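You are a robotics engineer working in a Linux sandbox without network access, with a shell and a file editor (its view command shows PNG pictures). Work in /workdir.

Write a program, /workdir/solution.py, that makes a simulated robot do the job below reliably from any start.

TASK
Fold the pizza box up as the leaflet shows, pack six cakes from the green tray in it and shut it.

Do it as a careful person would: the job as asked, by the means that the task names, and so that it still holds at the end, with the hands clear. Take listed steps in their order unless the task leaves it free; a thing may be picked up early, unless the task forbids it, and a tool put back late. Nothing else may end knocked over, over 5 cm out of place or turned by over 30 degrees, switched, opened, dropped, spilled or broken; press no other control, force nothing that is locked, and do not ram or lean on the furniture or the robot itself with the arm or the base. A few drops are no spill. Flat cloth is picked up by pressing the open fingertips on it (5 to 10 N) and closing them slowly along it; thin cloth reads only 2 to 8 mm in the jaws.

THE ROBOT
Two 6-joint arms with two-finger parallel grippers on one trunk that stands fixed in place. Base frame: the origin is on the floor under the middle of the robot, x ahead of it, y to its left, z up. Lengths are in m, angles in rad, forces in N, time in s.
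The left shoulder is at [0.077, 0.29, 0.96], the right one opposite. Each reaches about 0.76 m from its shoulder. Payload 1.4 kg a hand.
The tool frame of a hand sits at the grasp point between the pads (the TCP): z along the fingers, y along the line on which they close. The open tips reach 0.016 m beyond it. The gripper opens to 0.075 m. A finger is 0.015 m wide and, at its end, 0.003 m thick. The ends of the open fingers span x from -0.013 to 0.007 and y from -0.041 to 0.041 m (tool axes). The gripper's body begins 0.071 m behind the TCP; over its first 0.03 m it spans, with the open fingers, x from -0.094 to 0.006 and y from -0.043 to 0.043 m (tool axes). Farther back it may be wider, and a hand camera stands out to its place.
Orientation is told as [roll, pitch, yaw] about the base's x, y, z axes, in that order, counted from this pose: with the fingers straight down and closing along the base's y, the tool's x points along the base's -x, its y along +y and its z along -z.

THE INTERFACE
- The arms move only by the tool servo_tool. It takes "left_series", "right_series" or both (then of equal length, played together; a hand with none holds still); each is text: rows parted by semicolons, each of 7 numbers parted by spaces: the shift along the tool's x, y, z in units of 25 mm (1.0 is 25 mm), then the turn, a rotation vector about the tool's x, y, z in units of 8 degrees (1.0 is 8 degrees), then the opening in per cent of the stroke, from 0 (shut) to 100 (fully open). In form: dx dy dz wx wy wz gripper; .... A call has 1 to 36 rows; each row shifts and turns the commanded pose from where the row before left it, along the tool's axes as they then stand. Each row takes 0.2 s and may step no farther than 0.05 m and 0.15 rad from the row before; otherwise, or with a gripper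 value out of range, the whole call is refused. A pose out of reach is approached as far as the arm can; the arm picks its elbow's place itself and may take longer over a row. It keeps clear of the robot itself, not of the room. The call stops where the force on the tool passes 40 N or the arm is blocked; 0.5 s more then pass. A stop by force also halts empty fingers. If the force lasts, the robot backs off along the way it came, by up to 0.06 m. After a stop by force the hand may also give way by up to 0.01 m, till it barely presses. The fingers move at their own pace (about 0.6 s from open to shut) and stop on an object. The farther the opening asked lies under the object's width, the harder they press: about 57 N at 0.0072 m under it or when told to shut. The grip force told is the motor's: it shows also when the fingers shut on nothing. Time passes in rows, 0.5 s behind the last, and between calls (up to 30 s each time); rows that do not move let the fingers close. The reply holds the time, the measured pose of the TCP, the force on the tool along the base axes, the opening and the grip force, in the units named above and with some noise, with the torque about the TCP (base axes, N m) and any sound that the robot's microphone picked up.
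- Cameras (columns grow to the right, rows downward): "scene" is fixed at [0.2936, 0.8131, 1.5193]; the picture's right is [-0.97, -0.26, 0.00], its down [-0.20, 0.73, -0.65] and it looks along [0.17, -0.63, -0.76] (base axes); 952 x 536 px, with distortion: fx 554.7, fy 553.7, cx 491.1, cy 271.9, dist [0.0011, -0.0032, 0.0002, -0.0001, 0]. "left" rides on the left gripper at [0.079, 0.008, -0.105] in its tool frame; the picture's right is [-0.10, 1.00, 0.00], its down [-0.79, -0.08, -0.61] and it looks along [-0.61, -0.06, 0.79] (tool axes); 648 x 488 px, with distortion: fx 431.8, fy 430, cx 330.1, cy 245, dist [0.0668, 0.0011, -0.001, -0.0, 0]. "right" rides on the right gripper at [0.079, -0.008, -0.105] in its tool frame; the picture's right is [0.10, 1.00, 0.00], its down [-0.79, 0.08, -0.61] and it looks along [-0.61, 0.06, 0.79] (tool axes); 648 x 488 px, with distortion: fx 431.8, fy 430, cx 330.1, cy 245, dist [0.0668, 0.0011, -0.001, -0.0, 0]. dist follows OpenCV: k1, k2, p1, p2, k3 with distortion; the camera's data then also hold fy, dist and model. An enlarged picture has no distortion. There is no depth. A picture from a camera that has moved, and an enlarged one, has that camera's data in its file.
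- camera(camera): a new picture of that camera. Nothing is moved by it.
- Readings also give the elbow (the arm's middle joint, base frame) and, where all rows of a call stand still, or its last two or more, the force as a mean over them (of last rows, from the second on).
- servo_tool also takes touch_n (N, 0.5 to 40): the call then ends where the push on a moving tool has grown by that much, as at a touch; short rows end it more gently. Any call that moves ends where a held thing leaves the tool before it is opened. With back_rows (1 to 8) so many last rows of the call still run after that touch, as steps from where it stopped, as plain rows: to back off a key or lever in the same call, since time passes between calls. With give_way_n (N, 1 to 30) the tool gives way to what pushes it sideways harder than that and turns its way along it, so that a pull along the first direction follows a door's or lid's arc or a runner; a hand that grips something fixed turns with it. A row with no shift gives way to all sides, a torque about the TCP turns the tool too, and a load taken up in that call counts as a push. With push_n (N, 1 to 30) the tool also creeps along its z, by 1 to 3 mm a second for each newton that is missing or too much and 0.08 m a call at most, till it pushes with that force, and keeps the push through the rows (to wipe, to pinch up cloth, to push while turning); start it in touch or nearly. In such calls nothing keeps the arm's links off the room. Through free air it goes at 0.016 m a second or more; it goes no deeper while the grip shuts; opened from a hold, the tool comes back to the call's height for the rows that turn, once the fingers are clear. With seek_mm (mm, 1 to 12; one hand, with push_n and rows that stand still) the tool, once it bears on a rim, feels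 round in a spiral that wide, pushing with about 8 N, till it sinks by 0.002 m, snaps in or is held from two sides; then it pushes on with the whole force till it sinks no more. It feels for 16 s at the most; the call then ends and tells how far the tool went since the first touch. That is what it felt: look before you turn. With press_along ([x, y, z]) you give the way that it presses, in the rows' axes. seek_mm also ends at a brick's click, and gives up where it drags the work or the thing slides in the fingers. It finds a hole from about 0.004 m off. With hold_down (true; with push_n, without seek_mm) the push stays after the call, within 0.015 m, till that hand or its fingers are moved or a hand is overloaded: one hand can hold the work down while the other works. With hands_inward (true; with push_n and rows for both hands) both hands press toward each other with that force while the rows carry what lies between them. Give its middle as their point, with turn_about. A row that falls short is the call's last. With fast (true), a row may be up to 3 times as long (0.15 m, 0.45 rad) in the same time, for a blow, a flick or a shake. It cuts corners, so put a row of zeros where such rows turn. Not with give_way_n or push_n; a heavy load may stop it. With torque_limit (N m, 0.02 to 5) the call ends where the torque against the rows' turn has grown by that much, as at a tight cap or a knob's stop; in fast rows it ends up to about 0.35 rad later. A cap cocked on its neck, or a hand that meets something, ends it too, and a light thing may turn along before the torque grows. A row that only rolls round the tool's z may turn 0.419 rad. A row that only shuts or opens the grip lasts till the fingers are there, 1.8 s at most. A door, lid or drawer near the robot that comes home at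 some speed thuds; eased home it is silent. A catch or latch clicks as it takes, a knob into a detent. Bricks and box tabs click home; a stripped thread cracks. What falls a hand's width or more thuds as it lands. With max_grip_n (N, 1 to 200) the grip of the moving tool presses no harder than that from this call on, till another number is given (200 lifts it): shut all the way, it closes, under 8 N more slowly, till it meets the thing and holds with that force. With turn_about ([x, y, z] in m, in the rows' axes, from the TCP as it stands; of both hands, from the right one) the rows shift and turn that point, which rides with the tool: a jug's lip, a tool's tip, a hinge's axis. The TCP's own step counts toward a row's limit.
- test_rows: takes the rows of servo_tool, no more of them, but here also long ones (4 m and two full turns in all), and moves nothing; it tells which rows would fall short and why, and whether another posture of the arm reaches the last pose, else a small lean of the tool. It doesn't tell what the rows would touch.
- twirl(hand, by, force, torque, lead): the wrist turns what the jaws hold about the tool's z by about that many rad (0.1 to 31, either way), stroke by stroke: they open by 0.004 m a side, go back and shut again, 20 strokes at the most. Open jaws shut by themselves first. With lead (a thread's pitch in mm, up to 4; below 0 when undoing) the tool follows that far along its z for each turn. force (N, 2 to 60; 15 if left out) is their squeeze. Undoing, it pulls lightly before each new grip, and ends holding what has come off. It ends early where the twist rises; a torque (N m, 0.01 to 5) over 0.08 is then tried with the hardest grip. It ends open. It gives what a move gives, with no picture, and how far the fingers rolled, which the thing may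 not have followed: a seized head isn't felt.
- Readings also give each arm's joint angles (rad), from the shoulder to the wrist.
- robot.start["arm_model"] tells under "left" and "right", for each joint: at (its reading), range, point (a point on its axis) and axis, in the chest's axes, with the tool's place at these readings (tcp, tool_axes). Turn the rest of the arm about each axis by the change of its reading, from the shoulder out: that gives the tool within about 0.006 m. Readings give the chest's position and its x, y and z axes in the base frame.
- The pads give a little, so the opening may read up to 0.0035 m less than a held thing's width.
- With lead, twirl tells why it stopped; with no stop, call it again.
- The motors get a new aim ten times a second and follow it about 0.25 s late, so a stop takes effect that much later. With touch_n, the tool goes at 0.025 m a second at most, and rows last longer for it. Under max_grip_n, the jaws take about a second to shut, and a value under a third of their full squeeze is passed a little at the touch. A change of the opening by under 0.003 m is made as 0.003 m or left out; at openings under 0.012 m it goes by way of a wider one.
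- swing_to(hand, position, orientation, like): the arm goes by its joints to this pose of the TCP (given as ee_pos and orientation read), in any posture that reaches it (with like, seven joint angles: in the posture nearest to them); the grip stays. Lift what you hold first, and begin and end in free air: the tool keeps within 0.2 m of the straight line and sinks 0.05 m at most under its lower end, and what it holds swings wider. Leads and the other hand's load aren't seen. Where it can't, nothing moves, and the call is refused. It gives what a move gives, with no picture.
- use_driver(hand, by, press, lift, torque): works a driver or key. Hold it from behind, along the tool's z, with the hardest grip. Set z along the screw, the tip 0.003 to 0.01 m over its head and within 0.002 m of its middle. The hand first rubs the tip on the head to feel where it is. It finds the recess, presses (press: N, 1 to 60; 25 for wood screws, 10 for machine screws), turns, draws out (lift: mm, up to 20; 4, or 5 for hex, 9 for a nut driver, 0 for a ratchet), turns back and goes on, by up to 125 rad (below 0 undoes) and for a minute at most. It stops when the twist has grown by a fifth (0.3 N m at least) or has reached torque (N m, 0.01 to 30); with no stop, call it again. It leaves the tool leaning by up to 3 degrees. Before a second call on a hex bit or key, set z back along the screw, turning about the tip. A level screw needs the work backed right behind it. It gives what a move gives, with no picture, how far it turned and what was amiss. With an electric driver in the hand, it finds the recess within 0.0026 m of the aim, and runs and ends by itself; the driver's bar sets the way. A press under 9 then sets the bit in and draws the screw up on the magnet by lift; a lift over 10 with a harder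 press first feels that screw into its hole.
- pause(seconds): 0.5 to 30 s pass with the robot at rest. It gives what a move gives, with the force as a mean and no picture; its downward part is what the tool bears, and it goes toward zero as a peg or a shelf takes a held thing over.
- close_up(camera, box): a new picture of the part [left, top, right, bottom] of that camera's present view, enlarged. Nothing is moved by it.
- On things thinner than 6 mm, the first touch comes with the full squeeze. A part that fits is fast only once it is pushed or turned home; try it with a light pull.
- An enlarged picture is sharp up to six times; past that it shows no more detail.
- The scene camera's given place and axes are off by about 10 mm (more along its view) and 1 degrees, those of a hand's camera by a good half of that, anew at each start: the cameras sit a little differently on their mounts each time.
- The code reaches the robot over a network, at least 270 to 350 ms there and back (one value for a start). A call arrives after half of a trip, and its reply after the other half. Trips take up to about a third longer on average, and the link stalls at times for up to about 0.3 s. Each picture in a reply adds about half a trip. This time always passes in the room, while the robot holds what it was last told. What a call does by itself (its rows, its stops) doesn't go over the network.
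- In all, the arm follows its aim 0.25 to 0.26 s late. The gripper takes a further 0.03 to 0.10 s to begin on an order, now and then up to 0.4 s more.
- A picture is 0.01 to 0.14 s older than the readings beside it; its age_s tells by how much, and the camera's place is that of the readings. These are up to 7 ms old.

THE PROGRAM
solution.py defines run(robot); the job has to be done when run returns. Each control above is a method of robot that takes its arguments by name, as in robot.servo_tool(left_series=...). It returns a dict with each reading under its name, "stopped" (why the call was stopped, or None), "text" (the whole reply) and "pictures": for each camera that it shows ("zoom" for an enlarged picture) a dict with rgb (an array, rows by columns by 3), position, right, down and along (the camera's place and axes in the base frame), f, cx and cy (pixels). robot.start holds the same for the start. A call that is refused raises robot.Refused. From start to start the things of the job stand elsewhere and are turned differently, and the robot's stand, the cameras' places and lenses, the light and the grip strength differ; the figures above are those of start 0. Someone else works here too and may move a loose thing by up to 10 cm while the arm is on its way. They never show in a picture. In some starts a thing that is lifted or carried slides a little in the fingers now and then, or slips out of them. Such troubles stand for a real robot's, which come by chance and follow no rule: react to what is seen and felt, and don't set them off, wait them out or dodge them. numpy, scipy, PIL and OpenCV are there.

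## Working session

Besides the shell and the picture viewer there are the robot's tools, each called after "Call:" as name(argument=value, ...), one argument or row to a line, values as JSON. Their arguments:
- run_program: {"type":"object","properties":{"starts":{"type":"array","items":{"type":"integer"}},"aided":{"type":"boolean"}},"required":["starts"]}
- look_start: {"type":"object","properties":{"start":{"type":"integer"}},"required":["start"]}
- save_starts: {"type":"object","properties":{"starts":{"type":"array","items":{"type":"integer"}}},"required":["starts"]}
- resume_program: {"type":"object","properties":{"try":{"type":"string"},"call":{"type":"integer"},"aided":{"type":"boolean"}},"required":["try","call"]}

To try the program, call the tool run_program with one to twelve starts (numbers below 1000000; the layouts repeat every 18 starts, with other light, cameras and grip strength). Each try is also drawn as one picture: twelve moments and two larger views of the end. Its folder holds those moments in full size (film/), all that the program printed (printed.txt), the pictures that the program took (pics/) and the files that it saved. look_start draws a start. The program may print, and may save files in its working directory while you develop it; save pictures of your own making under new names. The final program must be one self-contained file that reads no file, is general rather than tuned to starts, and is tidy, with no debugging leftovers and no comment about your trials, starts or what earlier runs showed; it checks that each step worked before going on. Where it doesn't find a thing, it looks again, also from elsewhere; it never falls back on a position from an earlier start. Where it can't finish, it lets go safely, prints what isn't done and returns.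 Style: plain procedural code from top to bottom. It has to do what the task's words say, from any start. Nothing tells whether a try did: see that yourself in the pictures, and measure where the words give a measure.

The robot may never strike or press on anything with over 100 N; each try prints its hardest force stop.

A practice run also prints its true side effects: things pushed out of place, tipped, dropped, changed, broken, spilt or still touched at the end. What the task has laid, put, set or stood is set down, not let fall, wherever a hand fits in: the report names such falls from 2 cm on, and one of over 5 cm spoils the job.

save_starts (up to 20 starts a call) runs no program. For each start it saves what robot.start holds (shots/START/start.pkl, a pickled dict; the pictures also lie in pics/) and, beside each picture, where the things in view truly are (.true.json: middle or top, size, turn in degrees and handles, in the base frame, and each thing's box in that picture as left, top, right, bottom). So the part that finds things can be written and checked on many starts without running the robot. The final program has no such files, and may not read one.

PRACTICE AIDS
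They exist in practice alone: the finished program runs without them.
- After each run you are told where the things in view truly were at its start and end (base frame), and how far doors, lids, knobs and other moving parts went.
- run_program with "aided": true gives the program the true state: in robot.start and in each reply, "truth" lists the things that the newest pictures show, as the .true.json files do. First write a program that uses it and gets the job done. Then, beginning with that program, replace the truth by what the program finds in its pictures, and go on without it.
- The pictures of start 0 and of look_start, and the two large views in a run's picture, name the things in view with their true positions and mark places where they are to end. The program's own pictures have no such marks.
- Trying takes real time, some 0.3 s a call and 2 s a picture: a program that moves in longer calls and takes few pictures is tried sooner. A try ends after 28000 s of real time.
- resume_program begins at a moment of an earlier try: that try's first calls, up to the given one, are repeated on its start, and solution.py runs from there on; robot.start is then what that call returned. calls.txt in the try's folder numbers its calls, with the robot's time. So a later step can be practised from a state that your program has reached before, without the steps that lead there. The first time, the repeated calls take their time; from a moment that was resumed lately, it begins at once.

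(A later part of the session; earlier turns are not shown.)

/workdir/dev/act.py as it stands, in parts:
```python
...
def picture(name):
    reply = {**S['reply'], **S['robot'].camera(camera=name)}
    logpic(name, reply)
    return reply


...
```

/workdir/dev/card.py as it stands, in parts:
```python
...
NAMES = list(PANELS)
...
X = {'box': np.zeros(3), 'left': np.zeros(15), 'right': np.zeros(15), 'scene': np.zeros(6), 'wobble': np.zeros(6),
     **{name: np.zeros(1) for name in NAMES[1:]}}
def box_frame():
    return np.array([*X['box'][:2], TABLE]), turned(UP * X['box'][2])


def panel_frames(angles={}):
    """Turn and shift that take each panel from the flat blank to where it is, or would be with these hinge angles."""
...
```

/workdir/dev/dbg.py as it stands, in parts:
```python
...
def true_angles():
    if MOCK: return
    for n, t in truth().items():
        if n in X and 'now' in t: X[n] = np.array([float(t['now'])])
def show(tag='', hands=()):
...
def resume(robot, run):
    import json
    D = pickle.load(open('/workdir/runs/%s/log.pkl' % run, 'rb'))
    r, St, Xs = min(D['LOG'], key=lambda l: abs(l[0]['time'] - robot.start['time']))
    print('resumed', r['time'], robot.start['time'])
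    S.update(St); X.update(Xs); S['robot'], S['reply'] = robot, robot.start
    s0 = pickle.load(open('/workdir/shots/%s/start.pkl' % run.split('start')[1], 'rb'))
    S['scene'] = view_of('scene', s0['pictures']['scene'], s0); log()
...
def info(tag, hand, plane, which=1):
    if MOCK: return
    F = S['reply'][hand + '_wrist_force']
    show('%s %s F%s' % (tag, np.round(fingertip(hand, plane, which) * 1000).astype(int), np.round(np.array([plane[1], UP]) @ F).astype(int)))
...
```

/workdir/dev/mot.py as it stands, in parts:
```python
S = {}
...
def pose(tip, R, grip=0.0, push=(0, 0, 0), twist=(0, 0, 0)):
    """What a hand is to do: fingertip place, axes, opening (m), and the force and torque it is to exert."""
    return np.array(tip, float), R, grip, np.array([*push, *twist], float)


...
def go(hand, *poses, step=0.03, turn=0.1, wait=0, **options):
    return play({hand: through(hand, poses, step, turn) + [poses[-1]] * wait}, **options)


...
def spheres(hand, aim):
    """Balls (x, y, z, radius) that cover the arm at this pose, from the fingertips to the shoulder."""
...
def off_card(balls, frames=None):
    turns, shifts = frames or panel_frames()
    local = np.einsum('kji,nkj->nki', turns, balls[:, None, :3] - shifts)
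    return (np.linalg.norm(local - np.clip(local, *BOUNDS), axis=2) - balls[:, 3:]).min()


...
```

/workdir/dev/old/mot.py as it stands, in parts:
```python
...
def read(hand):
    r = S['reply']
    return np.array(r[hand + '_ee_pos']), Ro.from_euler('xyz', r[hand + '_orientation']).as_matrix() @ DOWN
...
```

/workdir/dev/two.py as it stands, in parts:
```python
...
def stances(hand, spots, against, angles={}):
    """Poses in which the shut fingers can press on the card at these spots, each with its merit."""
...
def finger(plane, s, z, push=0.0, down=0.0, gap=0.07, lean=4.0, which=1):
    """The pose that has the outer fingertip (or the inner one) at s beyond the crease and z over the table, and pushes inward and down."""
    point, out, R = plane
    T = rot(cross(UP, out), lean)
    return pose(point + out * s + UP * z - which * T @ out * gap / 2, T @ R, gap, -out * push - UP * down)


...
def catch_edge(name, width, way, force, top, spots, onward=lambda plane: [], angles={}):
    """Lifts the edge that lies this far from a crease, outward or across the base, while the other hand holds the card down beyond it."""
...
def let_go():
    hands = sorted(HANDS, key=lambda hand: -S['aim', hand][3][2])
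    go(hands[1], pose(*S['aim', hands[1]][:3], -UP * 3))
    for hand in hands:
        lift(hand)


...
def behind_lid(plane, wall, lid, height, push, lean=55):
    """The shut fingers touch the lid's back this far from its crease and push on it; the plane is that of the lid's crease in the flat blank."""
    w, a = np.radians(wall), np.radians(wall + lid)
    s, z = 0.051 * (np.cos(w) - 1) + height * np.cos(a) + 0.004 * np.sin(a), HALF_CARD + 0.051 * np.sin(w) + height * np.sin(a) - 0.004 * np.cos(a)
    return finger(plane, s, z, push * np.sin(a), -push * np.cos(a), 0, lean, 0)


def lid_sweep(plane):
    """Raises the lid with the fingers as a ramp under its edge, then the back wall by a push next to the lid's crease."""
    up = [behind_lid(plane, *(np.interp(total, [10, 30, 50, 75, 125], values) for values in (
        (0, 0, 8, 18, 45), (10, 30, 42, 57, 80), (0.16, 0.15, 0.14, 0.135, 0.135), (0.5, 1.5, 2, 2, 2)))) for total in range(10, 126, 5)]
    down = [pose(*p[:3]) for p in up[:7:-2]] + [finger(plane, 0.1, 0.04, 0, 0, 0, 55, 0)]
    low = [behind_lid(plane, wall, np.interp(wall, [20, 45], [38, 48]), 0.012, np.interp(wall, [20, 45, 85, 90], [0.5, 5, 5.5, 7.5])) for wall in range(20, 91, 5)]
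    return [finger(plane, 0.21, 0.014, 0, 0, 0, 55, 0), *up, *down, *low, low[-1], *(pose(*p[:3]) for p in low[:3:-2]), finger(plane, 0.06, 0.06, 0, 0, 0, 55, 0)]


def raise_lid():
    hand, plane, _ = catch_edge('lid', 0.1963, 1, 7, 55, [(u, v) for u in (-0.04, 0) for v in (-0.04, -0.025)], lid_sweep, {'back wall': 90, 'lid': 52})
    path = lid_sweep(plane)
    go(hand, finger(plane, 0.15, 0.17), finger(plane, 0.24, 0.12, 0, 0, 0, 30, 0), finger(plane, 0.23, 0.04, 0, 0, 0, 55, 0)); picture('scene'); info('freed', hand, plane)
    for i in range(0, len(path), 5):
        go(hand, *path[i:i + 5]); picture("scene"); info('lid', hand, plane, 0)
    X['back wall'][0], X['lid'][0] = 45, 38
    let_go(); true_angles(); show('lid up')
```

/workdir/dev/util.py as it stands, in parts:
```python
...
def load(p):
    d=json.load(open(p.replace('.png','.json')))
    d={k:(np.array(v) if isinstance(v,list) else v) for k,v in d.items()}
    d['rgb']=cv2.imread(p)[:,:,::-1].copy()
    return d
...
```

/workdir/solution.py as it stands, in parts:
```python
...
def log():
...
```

```bash
cd /workdir && cat dev/see.py dev/dbg.py dev/mock.py dev/e22.py dev/e19.py dev/mk.sh dev/plan.py
```

```text
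ARM_DOUBT = np.array([0.025, 0.015, 0.015, 0.04, 0.05, 0.08, 0.012, 0.012, 0.012, 0.005, 0.005, 0.005, 0.012, 0.012, 0.012])
SCENE_DOUBT = np.array([0.01, 0.01, 0.02, 0.018, 0.018, 0.018])
WOBBLE = np.array([0.001, 0.001, 0.001, 0.005, 0.005, 0.005])
BOX_DOUBT = np.array([0.05, 0.05, 0.3])
CUBE = np.array([(x, y, z) for x in (-1, 1) for y in (-1, 1) for z in (-1, 1)])
FINGER = np.array([(0.006, -0.001, 0.001), (0.006, 0.004, 0.001), (-0.012, 0.004, 0.001), (-0.012, -0.001, 0.001), (0.008, -0.003, -0.076),
                   (0.008, 0.027, -0.076), (-0.085, -0.003, -0.072), (-0.085, 0.02, -0.072), (0.008, 0.027, -0.065)])
FINGER_ENDS = np.array([(0.005, -0.0395, 0.0), (0.005, 0.0395, 0.0)])
FINGER_OUTLINES = [[(-50, 62), (-38, 48), (-6, 2), (0, 0), (6, 2), (12, 24), (13, 64)], [(-4, 66), (-8, 24), (-6, 3), (0, 0), (7, 3), (45, 51), (60, 64)]]


def read_pose(reply, hand):
    R = Rotation.from_euler('xyz', reply[hand + '_orientation']).as_matrix() @ DOWN
    return np.array(reply[hand + '_ee_pos']) + R @ TIP, R


def true_pose(hand, tip, R):
    tip, R = chain(hand, joints(hand, tip, R)[0] + X[hand][:6])[:2]
    return tip + X[hand][6:9], R


def blot(view, points):
    hull = cv2.convexHull(np.clip(project(view, points), -9999, 9999).astype(np.int32))
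    cv2.fillPoly(view['open'], [hull], 0)
    cv2.polylines(view['open'], [hull], True, 0, 16)


def view_of(name, picture, reply):
    """A picture with what is needed to place its camera, an image in which card is brighter than table, and a mask of the robot."""
    view = dict(picture, name=name, axes=np.array([picture['right'], picture['down'], picture['along']], float).T)
    view['logs'] = np.log(cv2.GaussianBlur(np.asarray(picture['rgb'], np.float32), (0, 0), 1.0) + 5)
    view['cardness'] = view['logs'] @ np.float32([-0.5, 1.0, 0.5])
    view['open'] = np.zeros(view['cardness'].shape, np.float32)
    view['open'][4:-4, 4:-4] = 1
    if name in HANDS:
        view['tool'] = read_pose(reply, name)
        view['open'][410:] = 0
    for hand in [name] if name in HANDS else HANDS:
        tip, R = true_pose(hand, *read_pose(reply, hand))
        for sign in (-1, 1):
            blot(view, tip + ((FINGER + [0, reply[hand + '_grip_width'] / 2, 0]) * [1, sign, 1]) @ R.T)
        if name == 'scene':
            blot(view, tip + (CUBE * [0.1, 0.075, 0.04] + [0, 0, -0.125]) @ R.T)
            points = [*chain(hand, joints(hand, tip, R)[0])[2][1:5], tip + R @ [-0.044, 0, -0.12]]
                blot(view, np.vstack([a + CUBE * 0.037, b + CUBE * 0.037]))
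    return view


def lens(view):
    """Place and axes of a view's camera under the present estimates."""
    position, axes = np.array(view['position'], float), view['axes']
    seat = X[view['name']][-6:] + X['wobble']
    position, axes = position + axes @ seat[:3], axes @ turned(seat[3:])
    if view['name'] in HANDS:
        tip, R = true_pose(view['name'], *view['tool'])
        change = R @ view['tool'][1].T
        position, axes = tip + change @ (position - view['tool'][0]), change @ axes
    return position, axes


def project(view, points):
    position, axes = lens(view)
    q = (points - position) @ axes
    xy = q[..., :2] / np.maximum(q[..., 2:], 0.01)
    k = view.get('dist', (0, 0))
    r2 = np.minimum((xy ** 2).sum(-1, keepdims=True), 2.0)
    return xy * (1 + k[0] * r2 + k[1] * r2 ** 2) * [view['f'], view.get('fy', view['f'])] + [view['cx'], view['cy']]


def sample(image, pixels):
    flat = np.clip(pixels, -9999, 9999).reshape(-1, pixels.shape[-2], 2).astype(np.float32)
    return cv2.remap(image, flat, None, cv2.INTER_LINEAR, borderMode=cv2.BORDER_REPLICATE).reshape(pixels.shape[:-1] + image.shape[2:])


def visible_rim(view, panels=NAMES):
    """The rim points of these panels, on the face turned to the camera, that no other panel hides."""
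    eye = lens(view)[0]
    turns, shifts = panel_frames()
    eyes = np.einsum('nji,nj->ni', turns, eye - shifts)
    keep = np.isin(RIM_PANEL, [NAMES.index(name) for name in panels])
    points, inward, panel = RIM[keep].copy(), RIM_INWARD[keep], RIM_PANEL[keep]
    points[:, 2] += np.sign(eyes[panel, 2] - HALF_CARD) * HALF_CARD
    world = placed(points, panel)
    seen = np.ones(len(points), bool)
    for k, name in enumerate(NAMES):
        local = (world - shifts[k]) @ turns[k]
        part = (HALF_CARD - local[:, 2]) / (eyes[k, 2] - local[:, 2] + 1e-9)
        seen &= ~((panel != k) & (part > 0) & (part < 1) & inside(PANELS[name][1], local + part[:, None] * (eyes[k] - local)))
    points, inward, panel, world = points[seen], inward[seen], panel[seen], world[seen]
    pixels = project(view, world)
    tangent = project(view, placed(points + np.cross(inward, UP) * 0.001, panel)) - pixels
    normal = tangent[:, ::-1] * [-1, 1] / (np.linalg.norm(tangent, axis=1, keepdims=True) + 1e-9)
    normal *= np.sign(((project(view, placed(points + inward * 0.001, panel)) - pixels) * normal).sum(1, keepdims=True))
    return points, panel, pixels, normal


def edge_strength(view, pixels, normal, width=1.5):
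    """How clearly the picture steps up to card along the normal at these pixels, from 0 to 1."""
    along = normal[..., ::-1] * [-2, 2]
    step = sum(sample(view['cardness'], pixels + normal * width + k * along) - sample(view['cardness'], pixels - normal * width + k * along)
               for k in (-1, 0, 1)) / 3
    step = np.maximum(step, 0)
    return step / (step + 0.15) * sample(view['open'], pixels)


def match(view, reach):
    """Pairs the visible rim points with the picture's edges within reach (pixels)."""
    points, panel, pixels, normal = visible_rim(view)
    if not len(points):
        return view, points, panel, pixels, normal, 0
    offsets = np.arange(-reach, reach + 0.1, 0.5)
    strength = edge_strength(view, pixels[:, None] + normal[:, None] * offsets[:, None], normal[:, None])
    best = (strength * np.exp(-0.5 * (offsets / reach) ** 2 * (reach > 4))).argmax(1)
    good = (strength[np.arange(len(best)), best] > 0.28) & (best > 0) & (best < len(offsets) - 1)
    expected = sample(view['open'], pixels[None]).sum()
    return view, points[good], panel[good], (pixels + normal * offsets[best][:, None])[good], normal[good], expected


def misfit(pairs):
    return np.concatenate([[]] + [((project(view, placed(points, panel)) - pixels) * normal).sum(1) for view, points, panel, pixels, normal, _ in pairs])


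def solve(pairs, priors, scale=1.5, also=list):
    """Adjusts the estimates named in priors (name: (expected value, doubt)) to the paired points."""
    centre, doubt = (np.concatenate([np.broadcast_to(prior[k], X[name].shape) for name, prior in priors.items()]) for k in (0, 1))
    ends = np.cumsum([len(X[name]) for name in priors])[:-1]

    def residual(x):
        X.update(zip(priors, np.split(centre + x * doubt, ends)))
        error = misfit(pairs) / scale
        return np.concatenate([0.5 * np.sign(error) * np.sqrt(np.log1p(error ** 2)), x, also()])

    residual(least_squares(residual, (np.concatenate([X[name] for name in priors]) - centre) / doubt, max_nfev=12, xtol=1e-4).x)


def refine(views, doubts, reaches=(12, 7, 4, 3)):
    priors = {name: (X[name].copy(), doubt) for name, doubt in doubts.items()}
    for reach in reaches:
        solve([match(view, reach) for view in views], priors, max(1.2, reach / 3))


def support(view):
    """How many rim points lie on edges of the picture, and what part of those in view that is."""
    pairs = match(view, 3)
    count = (np.abs(misfit([pairs])) < 2).sum()
    return count, count / max(pairs[-1], 1)


def search_box(view, shift, turn, step):
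    """Puts the box where its rim fits the picture best, within this shift and turn."""
    points, panel, _, normal = visible_rim(view)
    pick = slice(None, None, 2)
    centre = box_frame()[0]
    world = placed(points, panel)[pick] - centre
    blur = np.clip(0.4 * step * view['f'] / np.linalg.norm(lens(view)[0] - centre), 1.5, 8)
    soft = cv2.GaussianBlur(view['cardness'], (0, 0), blur)
    slope = np.dstack(np.gradient(soft)[::-1]) * (2.5 * blur * view['open'][..., None])
    slope = (slope / (np.linalg.norm(slope, axis=2, keepdims=True) + 0.15)).astype(np.float32)
    steps = np.arange(-round(shift / step), round(shift / step) + 1) * step
    shifts = np.stack(np.meshgrid(steps, steps, [0.0]), -1).reshape(-1, 3)
    best = -1
    for angle in np.arange(-round(turn / step / 4), round(turn / step / 4) + 1) * step * 4:
        base = centre + world @ turned(UP * angle).T
        direction = normal[pick] @ turned(UP * angle)[:2, :2]
        score = np.maximum((sample(slope, project(view, base + shifts[:, None])) * direction).sum(-1), -0.1).sum(1)
        if score.max() > best:
            best, change = score.max(), [*shifts[score.argmax()][:2], angle]
    X['box'] = X['box'] + change


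def finger_pixels(hand, views):
    """Where the ends of the open fingers are in that hand's pictures."""
    slopes = [np.sqrt(sum((d ** 2).sum(2) for d in np.gradient(view['logs'], axis=(0, 1)))) for view in views]
    edges = sum(slope / (slope + 0.05) for slope in slopes).astype(np.float32)
    tip, R = true_pose(hand, *views[0]['tool'])
    sign = 1 if hand == 'left' else -1
    found = []
    for outline, (x, y) in zip(FINGER_OUTLINES[::sign], project(views[0], tip + FINGER_ENDS @ R.T).astype(int)):
        pattern = cv2.polylines(np.zeros((141, 141), np.float32), [np.int32(np.multiply(outline, [sign, 1]) + 70)], False, 1, 2)
        score = cv2.filter2D(edges, -1, pattern - cv2.GaussianBlur(pattern, (0, 0), 3))[y - 60:y + 61, x - 60:x + 61]
        found.append(np.add(cv2.minMaxLoc(score)[3], [x - 60, y - 60]))
    return np.array(found)


def calibrate(hand, replies, scene):
    """Finds the arm's errors from its pictures of its fingers and the box; returns the part of the rim points that agree."""
    views = [view_of(hand, reply['pictures'][hand], reply) for reply in replies]
    ends = finger_pixels(hand, views)

    def fingers():
        tip, R = true_pose(hand, *views[0]['tool'])
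        return (project(views[0], tip + FINGER_ENDS @ R.T) - ends).ravel() / 1.5

    priors = {hand: (0, ARM_DOUBT)}
    solve([], priors, also=fingers)
    views = [view_of(hand, reply['pictures'][hand], reply) for reply in replies]
    pairs = [match(scene, 3)] if scene else []
    if scene:
        priors.update(box=(X['box'].copy(), BOX_DOUBT), scene=(0, SCENE_DOUBT))
    for view in views:
        box = X['box']
        search_box(view, 0.04, 0.16, 0.005)
        refine([view], {'box': BOX_DOUBT, 'wobble': WOBBLE * 8}, (16, 10, 6, 3))
        if support(view)[1] > 0.6:
            pairs.append(match(view, 3))
        X['box'], X['wobble'] = box, np.zeros(6)
        for scale in (20, 3):
            solve(pairs, priors, scale, fingers)
    solve(pairs[:bool(scene)] + [match(view, 5) for view in views], priors, also=fingers)
    return np.mean([support(view)[1] for view in views])


import pickle, copy
LOG = []
STRICT = True
PICS = []
np.set_printoptions(suppress=True, linewidth=200)
def dump():
    pickle.dump(dict(LOG=LOG, PICS=PICS), open('log.pkl', 'wb'))
def state():
    return copy.deepcopy(({k: v for k, v in S.items() if isinstance(k, tuple) or k == 'keep'}, X))
def log():
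    r = S['reply']
    extra = [l for l in r['text'].split('\n') if not l.startswith(('time', 'left_', 'right_', 'chest', 'left joints', 'right joints', 'stops so far')) or 'stopped' in l]
    if ''.join(extra): print('  >>', ' '.join(extra)[:260])
    if 'out of reach' in r['text']:
        S['short'] = S.get('short', 0) + 1
        if S['short'] > 3: raise SystemError('too many short rows')
    if r['stopped'] and STRICT and 'left the tool' not in r['stopped']:
        LOG.append(({k: v for k, v in r.items() if k != 'pictures'}, *state())); dump(); raise SystemError('stopped')
    LOG.append(({k: v for k, v in r.items() if k != 'pictures'}, *state())); dump()
def logpic(name, r):
    if 'truth' in r: S['reply'] = dict(S['reply'], truth=r['truth'])
    PICS.append((name, {k: v for k, v in r.items() if k != 'pictures'}, *state())); dump()
def truth():
    return {t['name'].replace('pizza box ', '').replace('left', 'near').replace('right', 'far').replace('lid wing', 'wing'): t for t in S['reply'].get('truth', []) if t['name'] != 'cake'}
def true_angles():
    if MOCK: return
    for n, t in truth().items():
        if n in X and 'now' in t: X[n] = np.array([float(t['now'])])
def show(tag='', hands=()):
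    T = truth(); r = S['reply']; s = '%s t=%.0f' % (tag, r['time'] if 'time' in r else -1)
    if 'pizza box' in T:
        b = T['pizza box']; b = '%.0f,%.0f,%.0f/%s' % (*np.multiply(b['centre'][:2], 1000), b['yaw'], b['tilt'])
        if b != S.get('shownbox'): s += ' box ' + b
        S['shownbox'] = b
    ab = lambda n: ''.join(w[0] for w in n.split()).upper()
    s += ' ' + ' '.join('%s=%.0f' % (ab(n), t['now']) for n, t in T.items() if 'now' in t and abs(t['now'] - S.get('shown' + n, 0)) > 1.4 and not S.update({'shown' + n: t['now']}))
    for h in hands:
        p, R = measured(h); o, B = box_frame(); a = S['aim', h]
        s += ' | %s d%s r%s F%s g%.0f' % (np.round(B.T @ (p - o) * 1000).astype(int), np.round(B.T @ (p - a[0]) * 1000).astype(int), np.round(B.T @ Rotation.from_matrix(R @ a[1].T).as_rotvec(degrees=True)).astype(int), np.round(B.T @ r[h + '_wrist_force']).astype(int), r[h + '_grip_width'] * 1000)
    print(s)
def at(uvz, R, g=0, push=(0, 0, 0)):
    o, B = box_frame()
    return pose(o + B @ np.array(uvz, float) / 1000, B @ R, g / 1000, B @ np.array(push, float))
def tool(yaw, lean_dir=0, lean=0):
    a = np.radians(lean_dir)
    return rot([-np.sin(a), np.cos(a), 0], lean) @ rot([0, 0, 1], yaw) @ DOWN
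def setup(robot):
    begin(robot)
    S['scene'] = view_of('scene', robot.start['pictures']['scene'], robot.start)
    X['box'] = np.array([0.44, 0.18, 0.0]); search_box(S['scene'], 0.24, 0.9, 0.008)
    refine([S['scene']], {'box': BOX_DOUBT, 'scene': SCENE_DOUBT}, (7, 4, 3))
    survey('left', [(0, -90, 0, 0, 15), (60, -60, -85, 0, 25), (-60, 40, -85, 0, -15), (0, 110, 0, 30, 0), (0, 60, 0, -30, 0), (60, 200, 85, 0, 25), (-60, 100, 85, 0, -15), (0, 260, 0, 0, 0)], S['scene'])
def peek(hand, uvz, R, zoom=True):
    p = on_box(*np.array(uvz) / 1000)
    travel(hand, viewing(hand, p, R), wait=1)
    if zoom: zoomed(on_box(0, 0.04), 0.2)
    r = picture(hand); true_angles()
    v = view_of(hand, r['pictures'][hand], r)
    search_box(v, 0.03, 0.12, 0.004); refine([v], {'box': BOX_DOUBT, 'wobble': WOBBLE}, (10, 6, 3))
    print('peek', np.round(X['box'] * [1000, 1000, 57.3], 1), np.round(support(v), 2)); X['wobble'] = np.zeros(6)
def resume(robot, run):
    import json
    D = pickle.load(open('/workdir/runs/%s/log.pkl' % run, 'rb'))
    r, St, Xs = min(D['LOG'], key=lambda l: abs(l[0]['time'] - robot.start['time']))
    print('resumed', r['time'], robot.start['time'])
    S.update(St); X.update(Xs); S['robot'], S['reply'] = robot, robot.start
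    s0 = pickle.load(open('/workdir/shots/%s/start.pkl' % run.split('start')[1], 'rb'))
    S['scene'] = view_of('scene', s0['pictures']['scene'], s0); log()
MOCK = False
def check(paths):
    if not MOCK: return
    n = max(len(p) for p in paths.values()); P = {h: paths.get(h, [S['aim', h]] * n) for h in HANDS}
    c = [apart(spheres('left', strained('left', a)), spheres('right', strained('right', b))) for a, b in zip(P['left'], P['right'])]
    if min(c) < 0.03: import traceback; print('CLOSE %.0f at %d/%d' % (min(c) * 1000, np.argmin(c), n), list(paths), [f.name for f in traceback.extract_stack()[-6:-2]])
    for h, p in paths.items():
        m = [readings(h, a)[1] for a in p]
        if min(m) < 0.02: print('REACH', h, np.round(min(m), 2), np.argmin(m), n, np.round(joints(h, *p[np.argmin(m)][:2])[0], 2))
        low = min((C[14:, 2] - C[14:, 3]).min() for C in (spheres(h, a) for a in p)) - TABLE
        if low < 0.03: print('LOW', h, round(low * 1000))
        d = [off_card(spheres(h, a)[8:]) for a in p]
        if min(d) < 0.006: print('CARD', h, round(min(d) * 1000), np.argmin(d), n)
        plate = min(off_trunk(spheres(h, a)) for a in p)
        if plate < 0.015: print('PLATE', h, round(plate * 1000))
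NOVISION = False
def plan_info(hand, how, aim, poses):
    if not MOCK and not S.get('plans'): return
    h = other(hand); busy = np.vstack([spheres(hand, strained(hand, p)) for p in poses])
    hw = [x if isinstance(x, str) else round(float(x), 3) for x in how if np.ndim(x) == 0]
    print('plan', hand, hw, 'm%.2f' % margin(hand, *poses), '| hold', np.round(box_frame()[1].T @ (aim[0] - on_box(0, 0)) * 1000).astype(int)[:2], 'lean%.0f' % np.degrees(np.arccos(-aim[1][2, 2])), 'm%.2f' % margin(h, aim), 'apart%.0f' % (apart(spheres(h, strained(h, aim)), busy) * 1000), 'card%.0f' % (off_card(spheres(h, aim)[2:]) * 1000), 'F%.0f' % aim[3][2])
def info(tag, hand, plane, which=1):
    if MOCK: return
    F = S['reply'][hand + '_wrist_force']
    show('%s %s F%s' % (tag, np.round(fingertip(hand, plane, which) * 1000).astype(int), np.round(np.array([plane[1], UP]) @ F).astype(int)))
def look():
    if MOCK: return
    views = []
    for h in HANDS:
        r = picture(h); true_angles(); views.append(view_of(h, r['pictures'][h], r))
    zoomed(on_box(0, 0.04, 0.03), 0.2); true_angles()
    b = truth()['pizza box']; t = np.array([*b['centre'][:2], np.radians(b['yaw'])]); t[2] = (t[2] + 1.57) % np.pi - 1.57
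    X['box'] = t + S.get('gauge', [-0.004, -0.004, 0]); refine(views, {'box': np.array([0.003, 0.003, 0.02])}, (8, 5, 3))
    show('look %s %s' % (np.round((X['box'] - t) * [1000, 1000, 57.3], 1), np.round([support(v)[1] for v in views], 2)))
"""dry run: perfect arms, the box is drawn where the program believes it is"""
import sys,pickle,os,numpy as np,cv2
from scipy.spatial.transform import Rotation as Ro
os.chdir('/tmp'); G={'__name__':'sol'}; exec(compile(open('/workdir/solution.py').read(),'solution.py','exec'),G)
class Robot:
    class Refused(Exception): pass
    def __init__(s,k):
        s.start=pickle.load(open(f'/workdir/shots/{k}/start.pkl','rb')); s.start.pop('truth',None); s.r={k:v for k,v in s.start.items() if k!='pictures'}; s.r.update(text='',stopped=None); s.t=0; s.n=0; s.pics=0
    def servo_tool(s,**k):
        s.n+=1
        for h in G['HANDS']:
            if h+'_series' in k:
                tip,R=G['read_pose'](s.r,h); p=tip-R@G['TIP']; rows=k[h+'_series'].split(';'); assert len(rows)<=36
                for row in rows:
                    x=np.array(row.split(),float); assert np.isfinite(x).all(); p=p+R@x[:3]*.025; R=R@G['turned'](np.radians(x[3:6]*8))
                s.r=dict(s.r,**{h+'_ee_pos':list(p),h+'_orientation':list(Ro.from_matrix(R@G['DOWN'].T).as_euler('xyz')),h+'_grip_width':x[6]*.00075})
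        s.t+=len(rows)*.2+.9; s.r['time']=s.t; return dict(s.r,pictures={})
    def draw(s,c,name):
        im=np.zeros_like(c['rgb']); im[:]=(120,80,50); v=G['view_of'](name,dict(c,rgb=im),s.r); eye=G['lens'](v)[0]
        P=[G['placed'](o,np.full(len(o),k)) for k,(_,o) in enumerate(G['PANELS'].values())]
        for p in sorted(P,key=lambda p:-np.linalg.norm(p.mean(0)-eye)+10*p[:,2].mean()):
            n=G['unit'](np.cross(p[1]-p[0],p[-1]-p[0])); cv2.fillPoly(im,[np.clip(G['project'](v,p),-9999,9999).round().astype(np.int32)],tuple(float(a*(.75+.25*abs(n[2]))) for a in (200,170,120)))
        if name!='scene':
            tip,R=G['read_pose'](s.r,name)
            for o,q in zip(G['FINGER_OUTLINES'][::1 if name=='left' else -1],G['project'](dict(v,name='scene'),tip+G['FINGER_ENDS']@R.T)): cv2.fillPoly(im,[np.int32(np.multiply(o,[1 if name=='left' else -1,1])+q)],(30,30,30))
        s.pics+=1; s.t+=.6; return dict(c,rgb=im)
    def camera(s,camera):
        c=dict(s.start['pictures'][camera])
        if camera!='scene':
            t0,R0=G['read_pose'](s.start,camera); t,R=G['read_pose'](s.r,camera); C=R@R0.T
            c['position']=t+C@(np.array(c['position'])-t0)
            for k in ('right','down','along'): c[k]=C@c[k]
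        return dict(text='',stopped=None,pictures={camera:s.draw(c,camera)})
    def close_up(s,camera,box):
        c=dict(s.start['pictures'][camera]); k=952/(box[2]-box[0]); c.update(f=c['f']*k,fy=c['f']*k,cx=(c['cx']-box[0])*k,cy=(c['cy']-box[1])*k,dist=(0,0))
        return dict(text='',stopped=None,pictures={'zoom':s.draw(c,camera)})
    def pause(s,seconds): s.t+=seconds; return dict(s.r,pictures={})
G['dump']=lambda:None; G['MOCK']=True; G['show']=G['info']=lambda t='',*a:print('-',t)
real_measured=G['measured']; G['measured']=lambda h: G['S']['aim',h][:2] if ('aim',h) in G['S'] and np.abs(G['S']['aim',h][3]).max()>0 else real_measured(h)
r=Robot(int(sys.argv[1]) if len(sys.argv)>1 else 3)
def fake(robot,run):
    D=pickle.load(open('/workdir/runs/%s/log.pkl'%run,'rb')); T=float([l.split()[1] for l in open('/workdir/runs/%s/calls.txt'%run) if l.split()[0]==sys.argv[2]][0])
    rr=min(D['LOG'],key=lambda l:abs(l[0]['time']-T))[0]; robot.start=dict(rr,pictures=robot.start['pictures']) ; s0=robot.start; robot.r=dict(rr,text='',stopped=None); robot.t=T; real(robot,run); robot.start=pickle.load(open(f'/workdir/shots/{sys.argv[1]}/start.pkl','rb'))
if len(sys.argv)>2: real=G['resume']; G['resume']=fake
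G['run'](r); print('mock: time %.0f calls %d pics %d'%(r.t,r.n,r.pics))


def run(robot):
    resume(robot, '052_start3'); true_angles(); S['plans'] = True
    raise_lid(); park('left'); picture('scene'); true_angles(); show('parked')


def run(robot):
    resume(robot, '024_start3'); true_angles(); S['verbose'] = True
    break_side('near'); break_side('far')
    fold_side('near'); fold_side('far'); fold_ear('near', 'front'); fold_ear('far', 'front')
    raise_front(); roll_front(); look()
#!/bin/bash
cd /workdir; cat dev/kin.py dev/card.py dev/see.py dev/mot.py dev/act.py dev/dbg.py dev/two.py dev/$1 > solution.py; python3 -m py_compile solution.py
"""planning-only dry run over box poses: python3 dev/plan.py 'x,y,yaw;...' 'code'"""
import sys,os
args=sys.argv[1:]; sys.argv=['m','3']
src=open('/workdir/dev/mock.py').read(); exec(src[:src.index("G['run'](r)")])
G['show']=G['info']=lambda *a:None
for p in args[0].split(';'):
    x,y,a=map(float,p.split(',')); r=Robot(3); X=G['X']
    for n in X: X[n]=np.zeros_like(X[n])
    G['begin'](r); X['box']=np.array([x,y,np.radians(a)]); print('==',p)
    try: exec(args[1],G)
    except G['Trouble'] as e: print('TROUBLE',e)
    print('   t=%.0f'%r.t)
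```

```bash
cd /workdir && ls runs | tail -8 && ls runs/055_start3 runs/055_start3/pics | head -60; cat runs/055_start3/printed.txt | head -60
```

```text
048_start3
049_start3
050_start3
051_start3
052_start3
053_start3
054_start3
055_start3
runs/055_start3:
calls.txt
film
film.png
log.pkl
pics
printed.txt
solution.py

runs/055_start3/pics:
290_left.json
290_left.png
291_right.json
291_right.png
292_zoom.json
292_zoom.png
301_scene.json
301_scene.png
303_scene.json
303_scene.png
305_scene.json
305_scene.png
307_scene.json
307_scene.png
309_scene.json
309_scene.png
311_scene.json
311_scene.png
313_scene.json
313_scene.png
320_scene.json
320_scene.png
resumed 585.8 585.8
plan left [-0.015, -1.0, -6.0, 1.0] m0.26 | hold [-30 -77] lean31 m0.31 apart64 card20 F-13
look [-2.3 -6.4 -0.4] [0.79 0.71] t=600 box 418,243,10/0 WT=86 FW=89 IW=93 FFE=90 NS=89 FS=89 NBE=79 FBE=78
table [206   0] F[0 8] t=609 
edge [194   0] F[8 4] t=611 
carried [142 139] F[5 2] t=616 box 418,242,10/0 LF=3 L=38 BW=6
freed [222  40] F[-3  1] t=619 box 418,243,10/0 LF=1 L=9
lid [146  60] F[ 4 -1] t=622 box 418,242,9/0 L=24
lid [ 94 121] F[ 2 -1] t=624 L=35
lid [ 41 169] F[2 0] t=626 box 418,242,9/5 L=53 BW=16
lid [-20 188] F[2 0] t=628 box 418,243,9/6 L=75
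lid [-88 189] F[1 0] t=631 box 418,244,9/0 
lid [-142  172] F[0 2] t=633 
back [101 124] F[-1  1] t=637 L=38
lid up t=644 
parked t=646 
```

View /workdir/runs/055_start3/film.png

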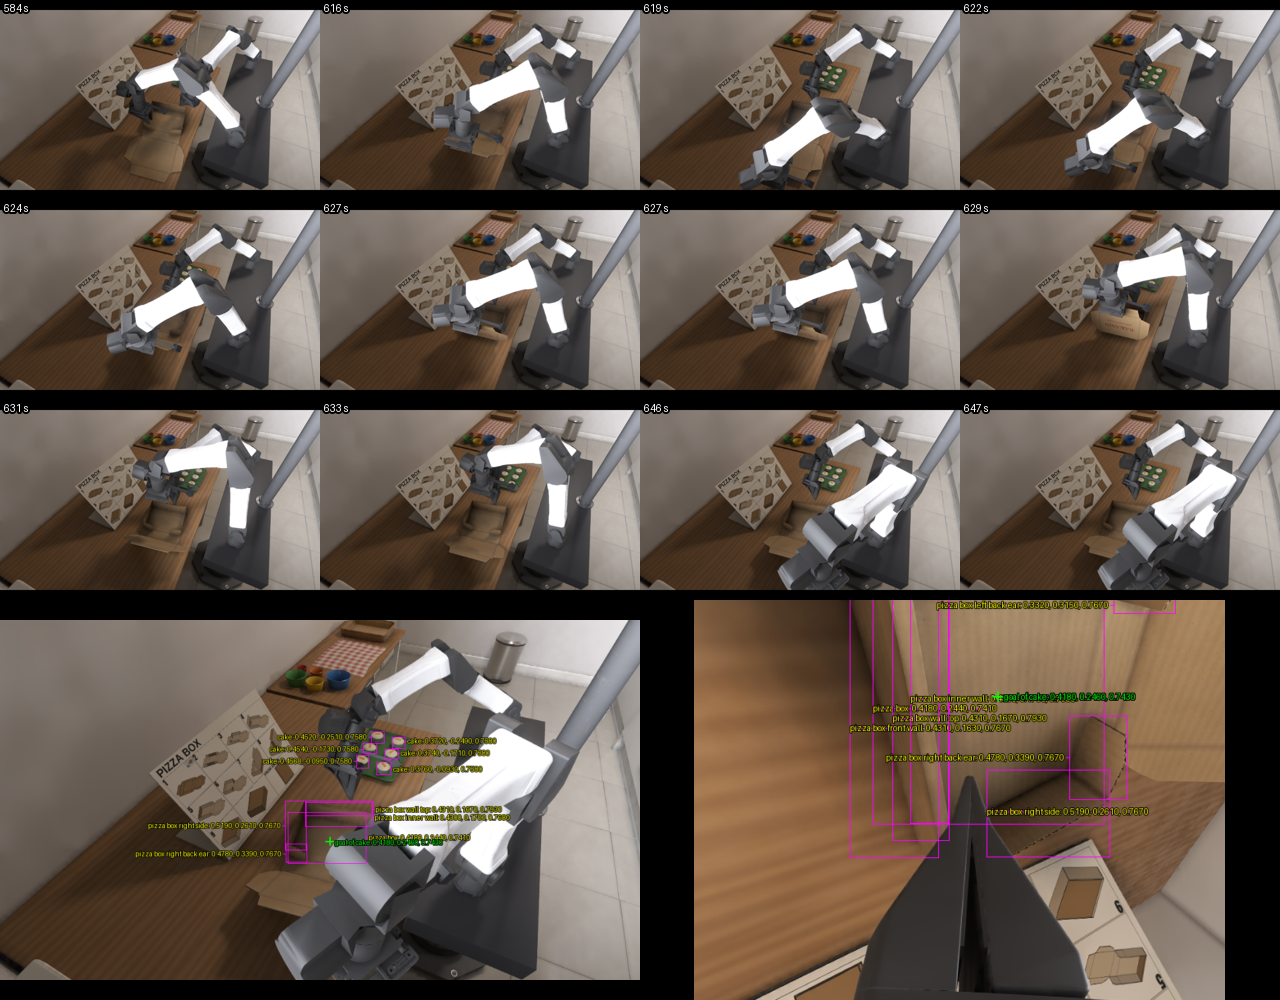

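View /workdir/start0/pics/000_scene.png

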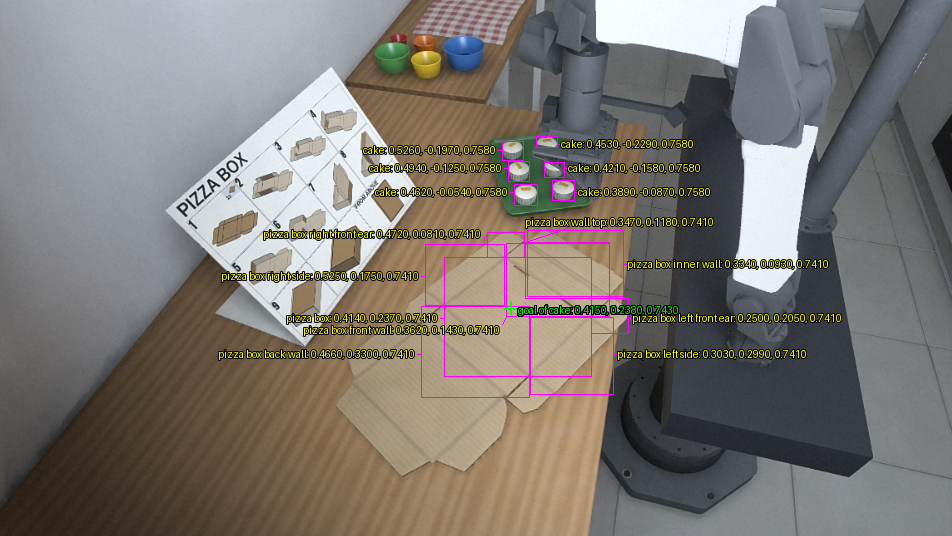

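```bash
cd /workdir && cat > dev/e23.py <<'EOF'


def run(robot):
    resume(robot, '052_start3'); true_angles(); S['plans'] = True
    print({n: round(float(X[n][0])) for n in NAMES[1:]})
    for ang in ({}, {'back wall': 90, 'lid': 30}, {'back wall': 90, 'lid': 42}, {'back wall': 90, 'lid': 52}):
        for spot in [(u, v) for u in (-0.04, 0.0, 0.04) for v in (-0.04, -0.025, -0.01)]:
            f = stances('right', [spot], np.zeros(3), ang)
            if f:
                m, a = max(f, key=lambda o: o[0]); B = box_frame()[1]
                print(ang, spot, len(f), round(m, 3), np.round(B.T @ a[1][:, 2], 2), np.round(B.T @ a[1][:, 0], 2), round(a[3][2]), round(off_card(spheres('right', a)[2:], panel_frames(ang)) * 1000))
EOF
sh dev/mk.sh e23.py && python3 dev/mock.py 3 237
```

```text
resumed 585.8 585.8
{'front wall': 89, 'wall top': 86, 'inner wall': 93, 'back wall': 0, 'lid': 0, 'lid flap': 0, 'far side': 89, 'near side': 89, 'far front ear': 90, 'near front ear': 90, 'far back ear': 83, 'near back ear': 79, 'far wing': 1, 'near wing': 1}
{} (-0.04, -0.04) 4 0.22 [ 0.32  0.34 -0.88] [ 0.33 -0.91 -0.23] -12 6
{} (-0.04, -0.025) 7 0.224 [ 0.5   0.16 -0.85] [-0.85  0.31 -0.43] -12 9
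{} (-0.04, -0.01) 4 0.224 [ 0.49  0.17 -0.85] [-0.85  0.29 -0.43] -11 17
{} (0.0, -0.04) 1 0.2 [ 0.34  0.33 -0.88] [ 0.29 -0.93 -0.23] -11 8
{} (0.0, -0.025) 1 0.179 [ 0.62  0.26 -0.74] [-0.31 -0.78 -0.54] -10 15
{} (0.0, -0.01) 2 0.219 [ 0.44  0.46 -0.77] [ 0.36 -0.88 -0.32] -9 11
{} (0.04, -0.04) 1 0.18 [ 0.64  0.22 -0.74] [ 0.17 -0.97 -0.15] -10 6
{} (0.04, -0.01) 1 0.198 [ 0.46  0.44 -0.77] [ 0.32 -0.89 -0.32] -9 13
{'back wall': 90, 'lid': 30} (-0.04, -0.01) 1 0.207 [ 0.31  0.35 -0.88] [-0.94  0.23 -0.23] -11 8
mock: time 586 calls 0 pics 0
```

```bash
cd /workdir && python3 - <<'EOF'
s=open('dev/two.py').read()
i=s.index("def lid_sweep(plane):")
s=s[:i]+'''def lid_sweep(plane):
    """Raises the lid with the fingers as a ramp under its edge, slides down its back and pushes the back wall upright."""
    knots = np.array([(0, 10, 0.16, 0.5), (0, 30, 0.15, 1.5), (8, 42, 0.14, 1.8), (14, 52, 0.13, 1.8), (20, 48, 0.08, 2.4), (30, 38, 0.04, 3.5),
                      (42, 30, 0.018, 4.8), (58, 28, 0.015, 5.0), (74, 28, 0.015, 5.2), (90, 28, 0.015, 6.5)])
    up = [behind_lid(plane, *(np.interp(k, np.arange(len(knots)), column) for column in knots.T)) for k in np.linspace(0, len(knots) - 1, 37)]
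    return [finger(plane, 0.21, 0.014, 0, 0, 0, 55, 0), *up, up[-1], up[-1], *(pose(*p[:3]) for p in up[:23:-2]), finger(plane, 0.06, 0.05, 0, 0, 0, 55, 0)]


def raise_lid():
    hand, plane, _ = catch_edge('lid', 0.1963, 1, 7, 55, [(u, v) for u in (-0.06, -0.04, -0.02) for v in (-0.035, -0.025, -0.01)], lid_sweep, {'back wall': 90, 'lid': 26})
    path = lid_sweep(plane)
    go(hand, finger(plane, 0.15, 0.17), finger(plane, 0.24, 0.12, 0, 0, 0, 30, 0), finger(plane, 0.23, 0.04, 0, 0, 0, 55, 0)); picture('scene'); info('freed', hand, plane)
    for i in range(0, len(path), 5):
        go(hand, *path[i:i + 5]); picture("right"); info('lid', hand, plane, 0)
    X['back wall'][0], X['lid'][0] = 45, 23
    let_go(); true_angles(); show('lid up')
'''
open('dev/two.py','w').write(s)
EOF
sh dev/mk.sh e22.py && python3 dev/mock.py 3 237 | grep -v '^[-\[]'
```

```text
resumed 585.8 585.8
plan left [0.015, -1.0, -36.0, 1.0] m0.38 | hold [-20 -25] lean31 m0.14 apart81 card10 F-11
LOW left 26
mock: time 646 calls 23 pics 12
```

Call:
resume_program(
  try="052_start3",
  call=237,
  aided=true,
)

```text
start 3: the program crashed; ended at 615 s after 12 calls; force stops 0; side effects: none; picture: runs/056_start3/film.png
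truly, at the start (base frame, m): pizza box middle [0.435, 0.186, 0.741], turned 6.0 degrees; cake middle [0.452, -0.251, 0.758], turned -1.0 degrees; pizza box inside top [0.435, 0.188, 0.743], turned 6.0 degrees; cake middle [0.454, -0.173, 0.758], turned -1.0 degrees; cake middle [0.376, -0.093, 0.758], turned -1.0 degrees; cake middle [0.374, -0.171, 0.758], turned -1.0 degrees; cake middle [0.372, -0.249, 0.758], turned -1.0 degrees; cake middle [0.456, -0.095, 0.758], turned -1.0 degrees; green tray middle [0.414, -0.172, 0.747], turned -1.0 degrees; pizza box left front ear middle [0.32, 0.066, 0.741], turned to -0.0 degrees (shut 90.0, open 0.0); pizza box left side middle [0.308, 0.173, 0.741], turned to 0.0 degrees (shut 90.0, open 0.0); pizza box front wall middle [0.446, 0.08, 0.741], turned to -0.0 degrees (shut 90.0, open 0.0); pizza box wall top middle [0.449, 0.051, 0.741], turned to -0.0 degrees (shut 90.0, open 0.0); pizza box left back ear middle [0.297, 0.279, 0.741], turned to 0.0 degrees (shut 90.0, open 0.0); pizza box inner wall middle [0.452, 0.023, 0.741], turned to -0.0 degrees (shut 90.0, open 0.0); pizza box back wall middle [0.424, 0.293, 0.741], turned to -0.0 degrees (shut 90.0, open 0.0)
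truly, at the end (base frame, m): pizza box middle [0.419, 0.244, 0.742], turned 10.0 degrees; pizza box inside top [0.419, 0.246, 0.743], turned 10.0 degrees; cake middle [0.376, -0.093, 0.758], turned -1.0 degrees; pizza box inner wall middle [0.432, 0.171, 0.768], turned to 92.9 degrees (shut 90.0, open 0.0); pizza box front wall middle [0.433, 0.164, 0.767], turned to 89.4 degrees (shut 90.0, open 0.0); pizza box wall top middle [0.432, 0.167, 0.793], turned to 86.3 degrees (shut 90.0, open 0.0); pizza box left side middle [0.319, 0.227, 0.767], turned to 89.2 degrees (shut 90.0, open 0.0); pizza box right front ear middle [0.504, 0.179, 0.768], turned to 89.6 degrees (shut 90.0, open 0.0); pizza box lid flap middle [0.367, 0.542, 0.781], turned to 1.2 degrees (shut 90.0, open 0.0); pizza box left back ear middle [0.332, 0.314, 0.767], turned to 78.9 degrees (shut 90.0, open 0.0); pizza box right side middle [0.519, 0.262, 0.767], turned to 89.0 degrees (shut 90.0, open 0.0); pizza box back wall middle [0.401, 0.35, 0.742], turned to -0.0 degrees (shut 90.0, open 0.0); pizza box right back ear middle [0.478, 0.34, 0.767], turned to 77.5 degrees (shut 90.0, open 0.0); pizza box lid middle [0.384, 0.449, 0.759], turned to 12.9 degrees (shut 90.0, open 0.0); pizza box right lid wing middle [0.498, 0.472, 0.76], turned to 1.1 degrees (shut 90.0, open 0.0); pizza box left lid wing middle [0.268, 0.432, 0.76], turned to 1.1 degrees (shut 90.0, open 0.0)
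truly, parts that move: pizza box left front ear turns from 90 (shut) to 0 (open) degrees: -0 at the start, -0 to -0 on the way, -0 at the end; pizza box left side turns from 90 (shut) to 0 (open) degrees: 0 at the start, 0 to 89.2 on the way, 89.2 at the end; pizza box front wall turns from 90 (shut) to 0 (open) degrees: -0 at the start, -0 to 89.4 on the way, 89.4 at the end; pizza box wall top turns from 90 (shut) to 0 (open) degrees: -0 at the start, -0 to 86.4 on the way, 86.3 at the end; pizza box left back ear turns from 90 (shut) to 0 (open) degrees: 0 at the start, 0 to 78.9 on the way, 78.9 at the end; pizza box inner wall turns from 90 (shut) to 0 (open) degrees: -0 at the start, -0 to 92.9 on the way, 92.9 at the end; pizza box back wall turns from 90 (shut) to 0 (open) degrees: -0 at the start, -0 to 4.8 on the way, -0 at the end; pizza box right back ear turns from 90 (shut) to 0 (open) degrees: 77.6 at the start, 77.5 to 77.6 on the way, 77.5 at the end
resumed 585.8 585.8
plan left [0.015, -1.0, -36.0, 1.0] m0.38 | hold [-20 -25] lean31 m0.14 apart81 card10 F-11
look [-3.4 -7.1 -0.4] [0.64 0.15] t=595 box 418,243,10/0 WT=86 IW=93 FW=89 NS=89 FFE=90 NBE=79 FS=89 FBE=78
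table [205   2] F[-1  9] t=604 
edge [194   0] F[6 4] t=606 
carried [111 163] F[3 2] t=612 LF=3 L=51 BW=5
  >> the left forearm leant on something, up to 41 N hardest press of base, trunk or arm so far: 31 N stopped in row 12 (left hand): the arm was blocked (forearm on something outside); the commanded pose is now the measured one
Traceback (most recent call last):
  File "solution.py", line 1114, in run
    raise_lid(); park('left'); picture('scene'); true_angles(); show('parked')
    ~~~~~~~~~^^
  File "solution.py", line 1105, in raise_lid
    go(hand, finger(plane, 0.15, 0.17), finger(plane, 0.24, 0.12, 0, 0, 0, 30, 0), finger(plane, 0.23, 0.04, 0, 0, 0, 55, 0)); picture('scene'); info('freed', hand, plane)
    ~~^^^^^^^^^^^^^^^^^^^^^^^^^^^^^^^^^^^^^^^^^^^^^^^^^^^^^^^^^^^^^^^^^^^^^^^^^^^^^^^^^^^^^^^^^^^^^^^^^^^^^^^^^^^^^^^^^^^^^^^
  File "solution.py", line 456, in go
    return play({hand: through(hand, poses, step, turn) + [poses[-1]] * wait}, **options)
  File "solution.py", line 440, in play
    log()
    ~~~^^
  File "solution.py", line 642, in log
    LOG.append(({k: v for k, v in r.items() if k != 'pictures'}, *state())); dump(); raise SystemError('stopped')
                                                                                     ^^^^^^^^^^^^^^^^^^^^^^^^^^^^
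SystemError: stopped
```

```bash
cd /workdir && cat > /tmp/q.py <<'EOF'
import pickle,numpy as np
G={}; exec(open('/workdir/solution.py').read(),G)
D=pickle.load(open('/workdir/runs/056_start3/log.pkl','rb'))
r,St,Xs=D['LOG'][-1]; G['X'].update(Xs); G['S'].update(St); G['S']['reply']=r
tip,R=G['measured']('left'); print(np.round(tip,3),np.round(R,2), r['left_joint angles'] if 'left_joint angles' in r else [k for k in r])
b=G['spheres']('left',(tip,R,0)); print(np.round(b[14:],3))
EOF
python3 /tmp/q.py; ls runs/056_start3/film
```

```text
[0.373 0.58  0.873] [[-0.75 -0.1   0.65]
 [-0.52  0.71 -0.48]
 [-0.41 -0.7  -0.58]] [-1.052, 0.855, 0.0, 1.196, 1.236, 0.654, -0.794]
[[0.317 0.621 0.957 0.021]
 [0.312 0.655 0.924 0.021]
 [0.362 0.652 0.982 0.021]
 [0.357 0.686 0.948 0.021]
 [0.317 0.667 0.97  0.032]
 [0.294 0.684 0.991 0.034]
 [0.223 0.597 0.913 0.024]
 [0.254 0.624 0.936 0.01 ]
 [0.311 0.733 0.991 0.036]
 [0.289 0.695 1.035 0.036]
 [0.292 0.7   1.071 0.036]
 [0.271 0.665 1.082 0.036]
 [0.251 0.629 1.092 0.036]
 [0.231 0.594 1.103 0.036]
 [0.21  0.559 1.114 0.036]
 [0.19  0.524 1.124 0.036]
 [0.169 0.489 1.135 0.036]
 [0.153 0.46  1.106 0.036]
 [0.136 0.431 1.076 0.036]
 [0.12  0.403 1.047 0.036]
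 [0.103 0.374 1.018 0.036]
 [0.087 0.346 0.989 0.036]
 [0.07  0.317 0.96  0.036]]
00_584s.png
01_584s.png
02_584s.png
03_584s.png
04_584s.png
05_584s.png
06_615s.png
07_615s.png
08_615s.png
09_615s.png
10_615s.png
11_615s.png
```

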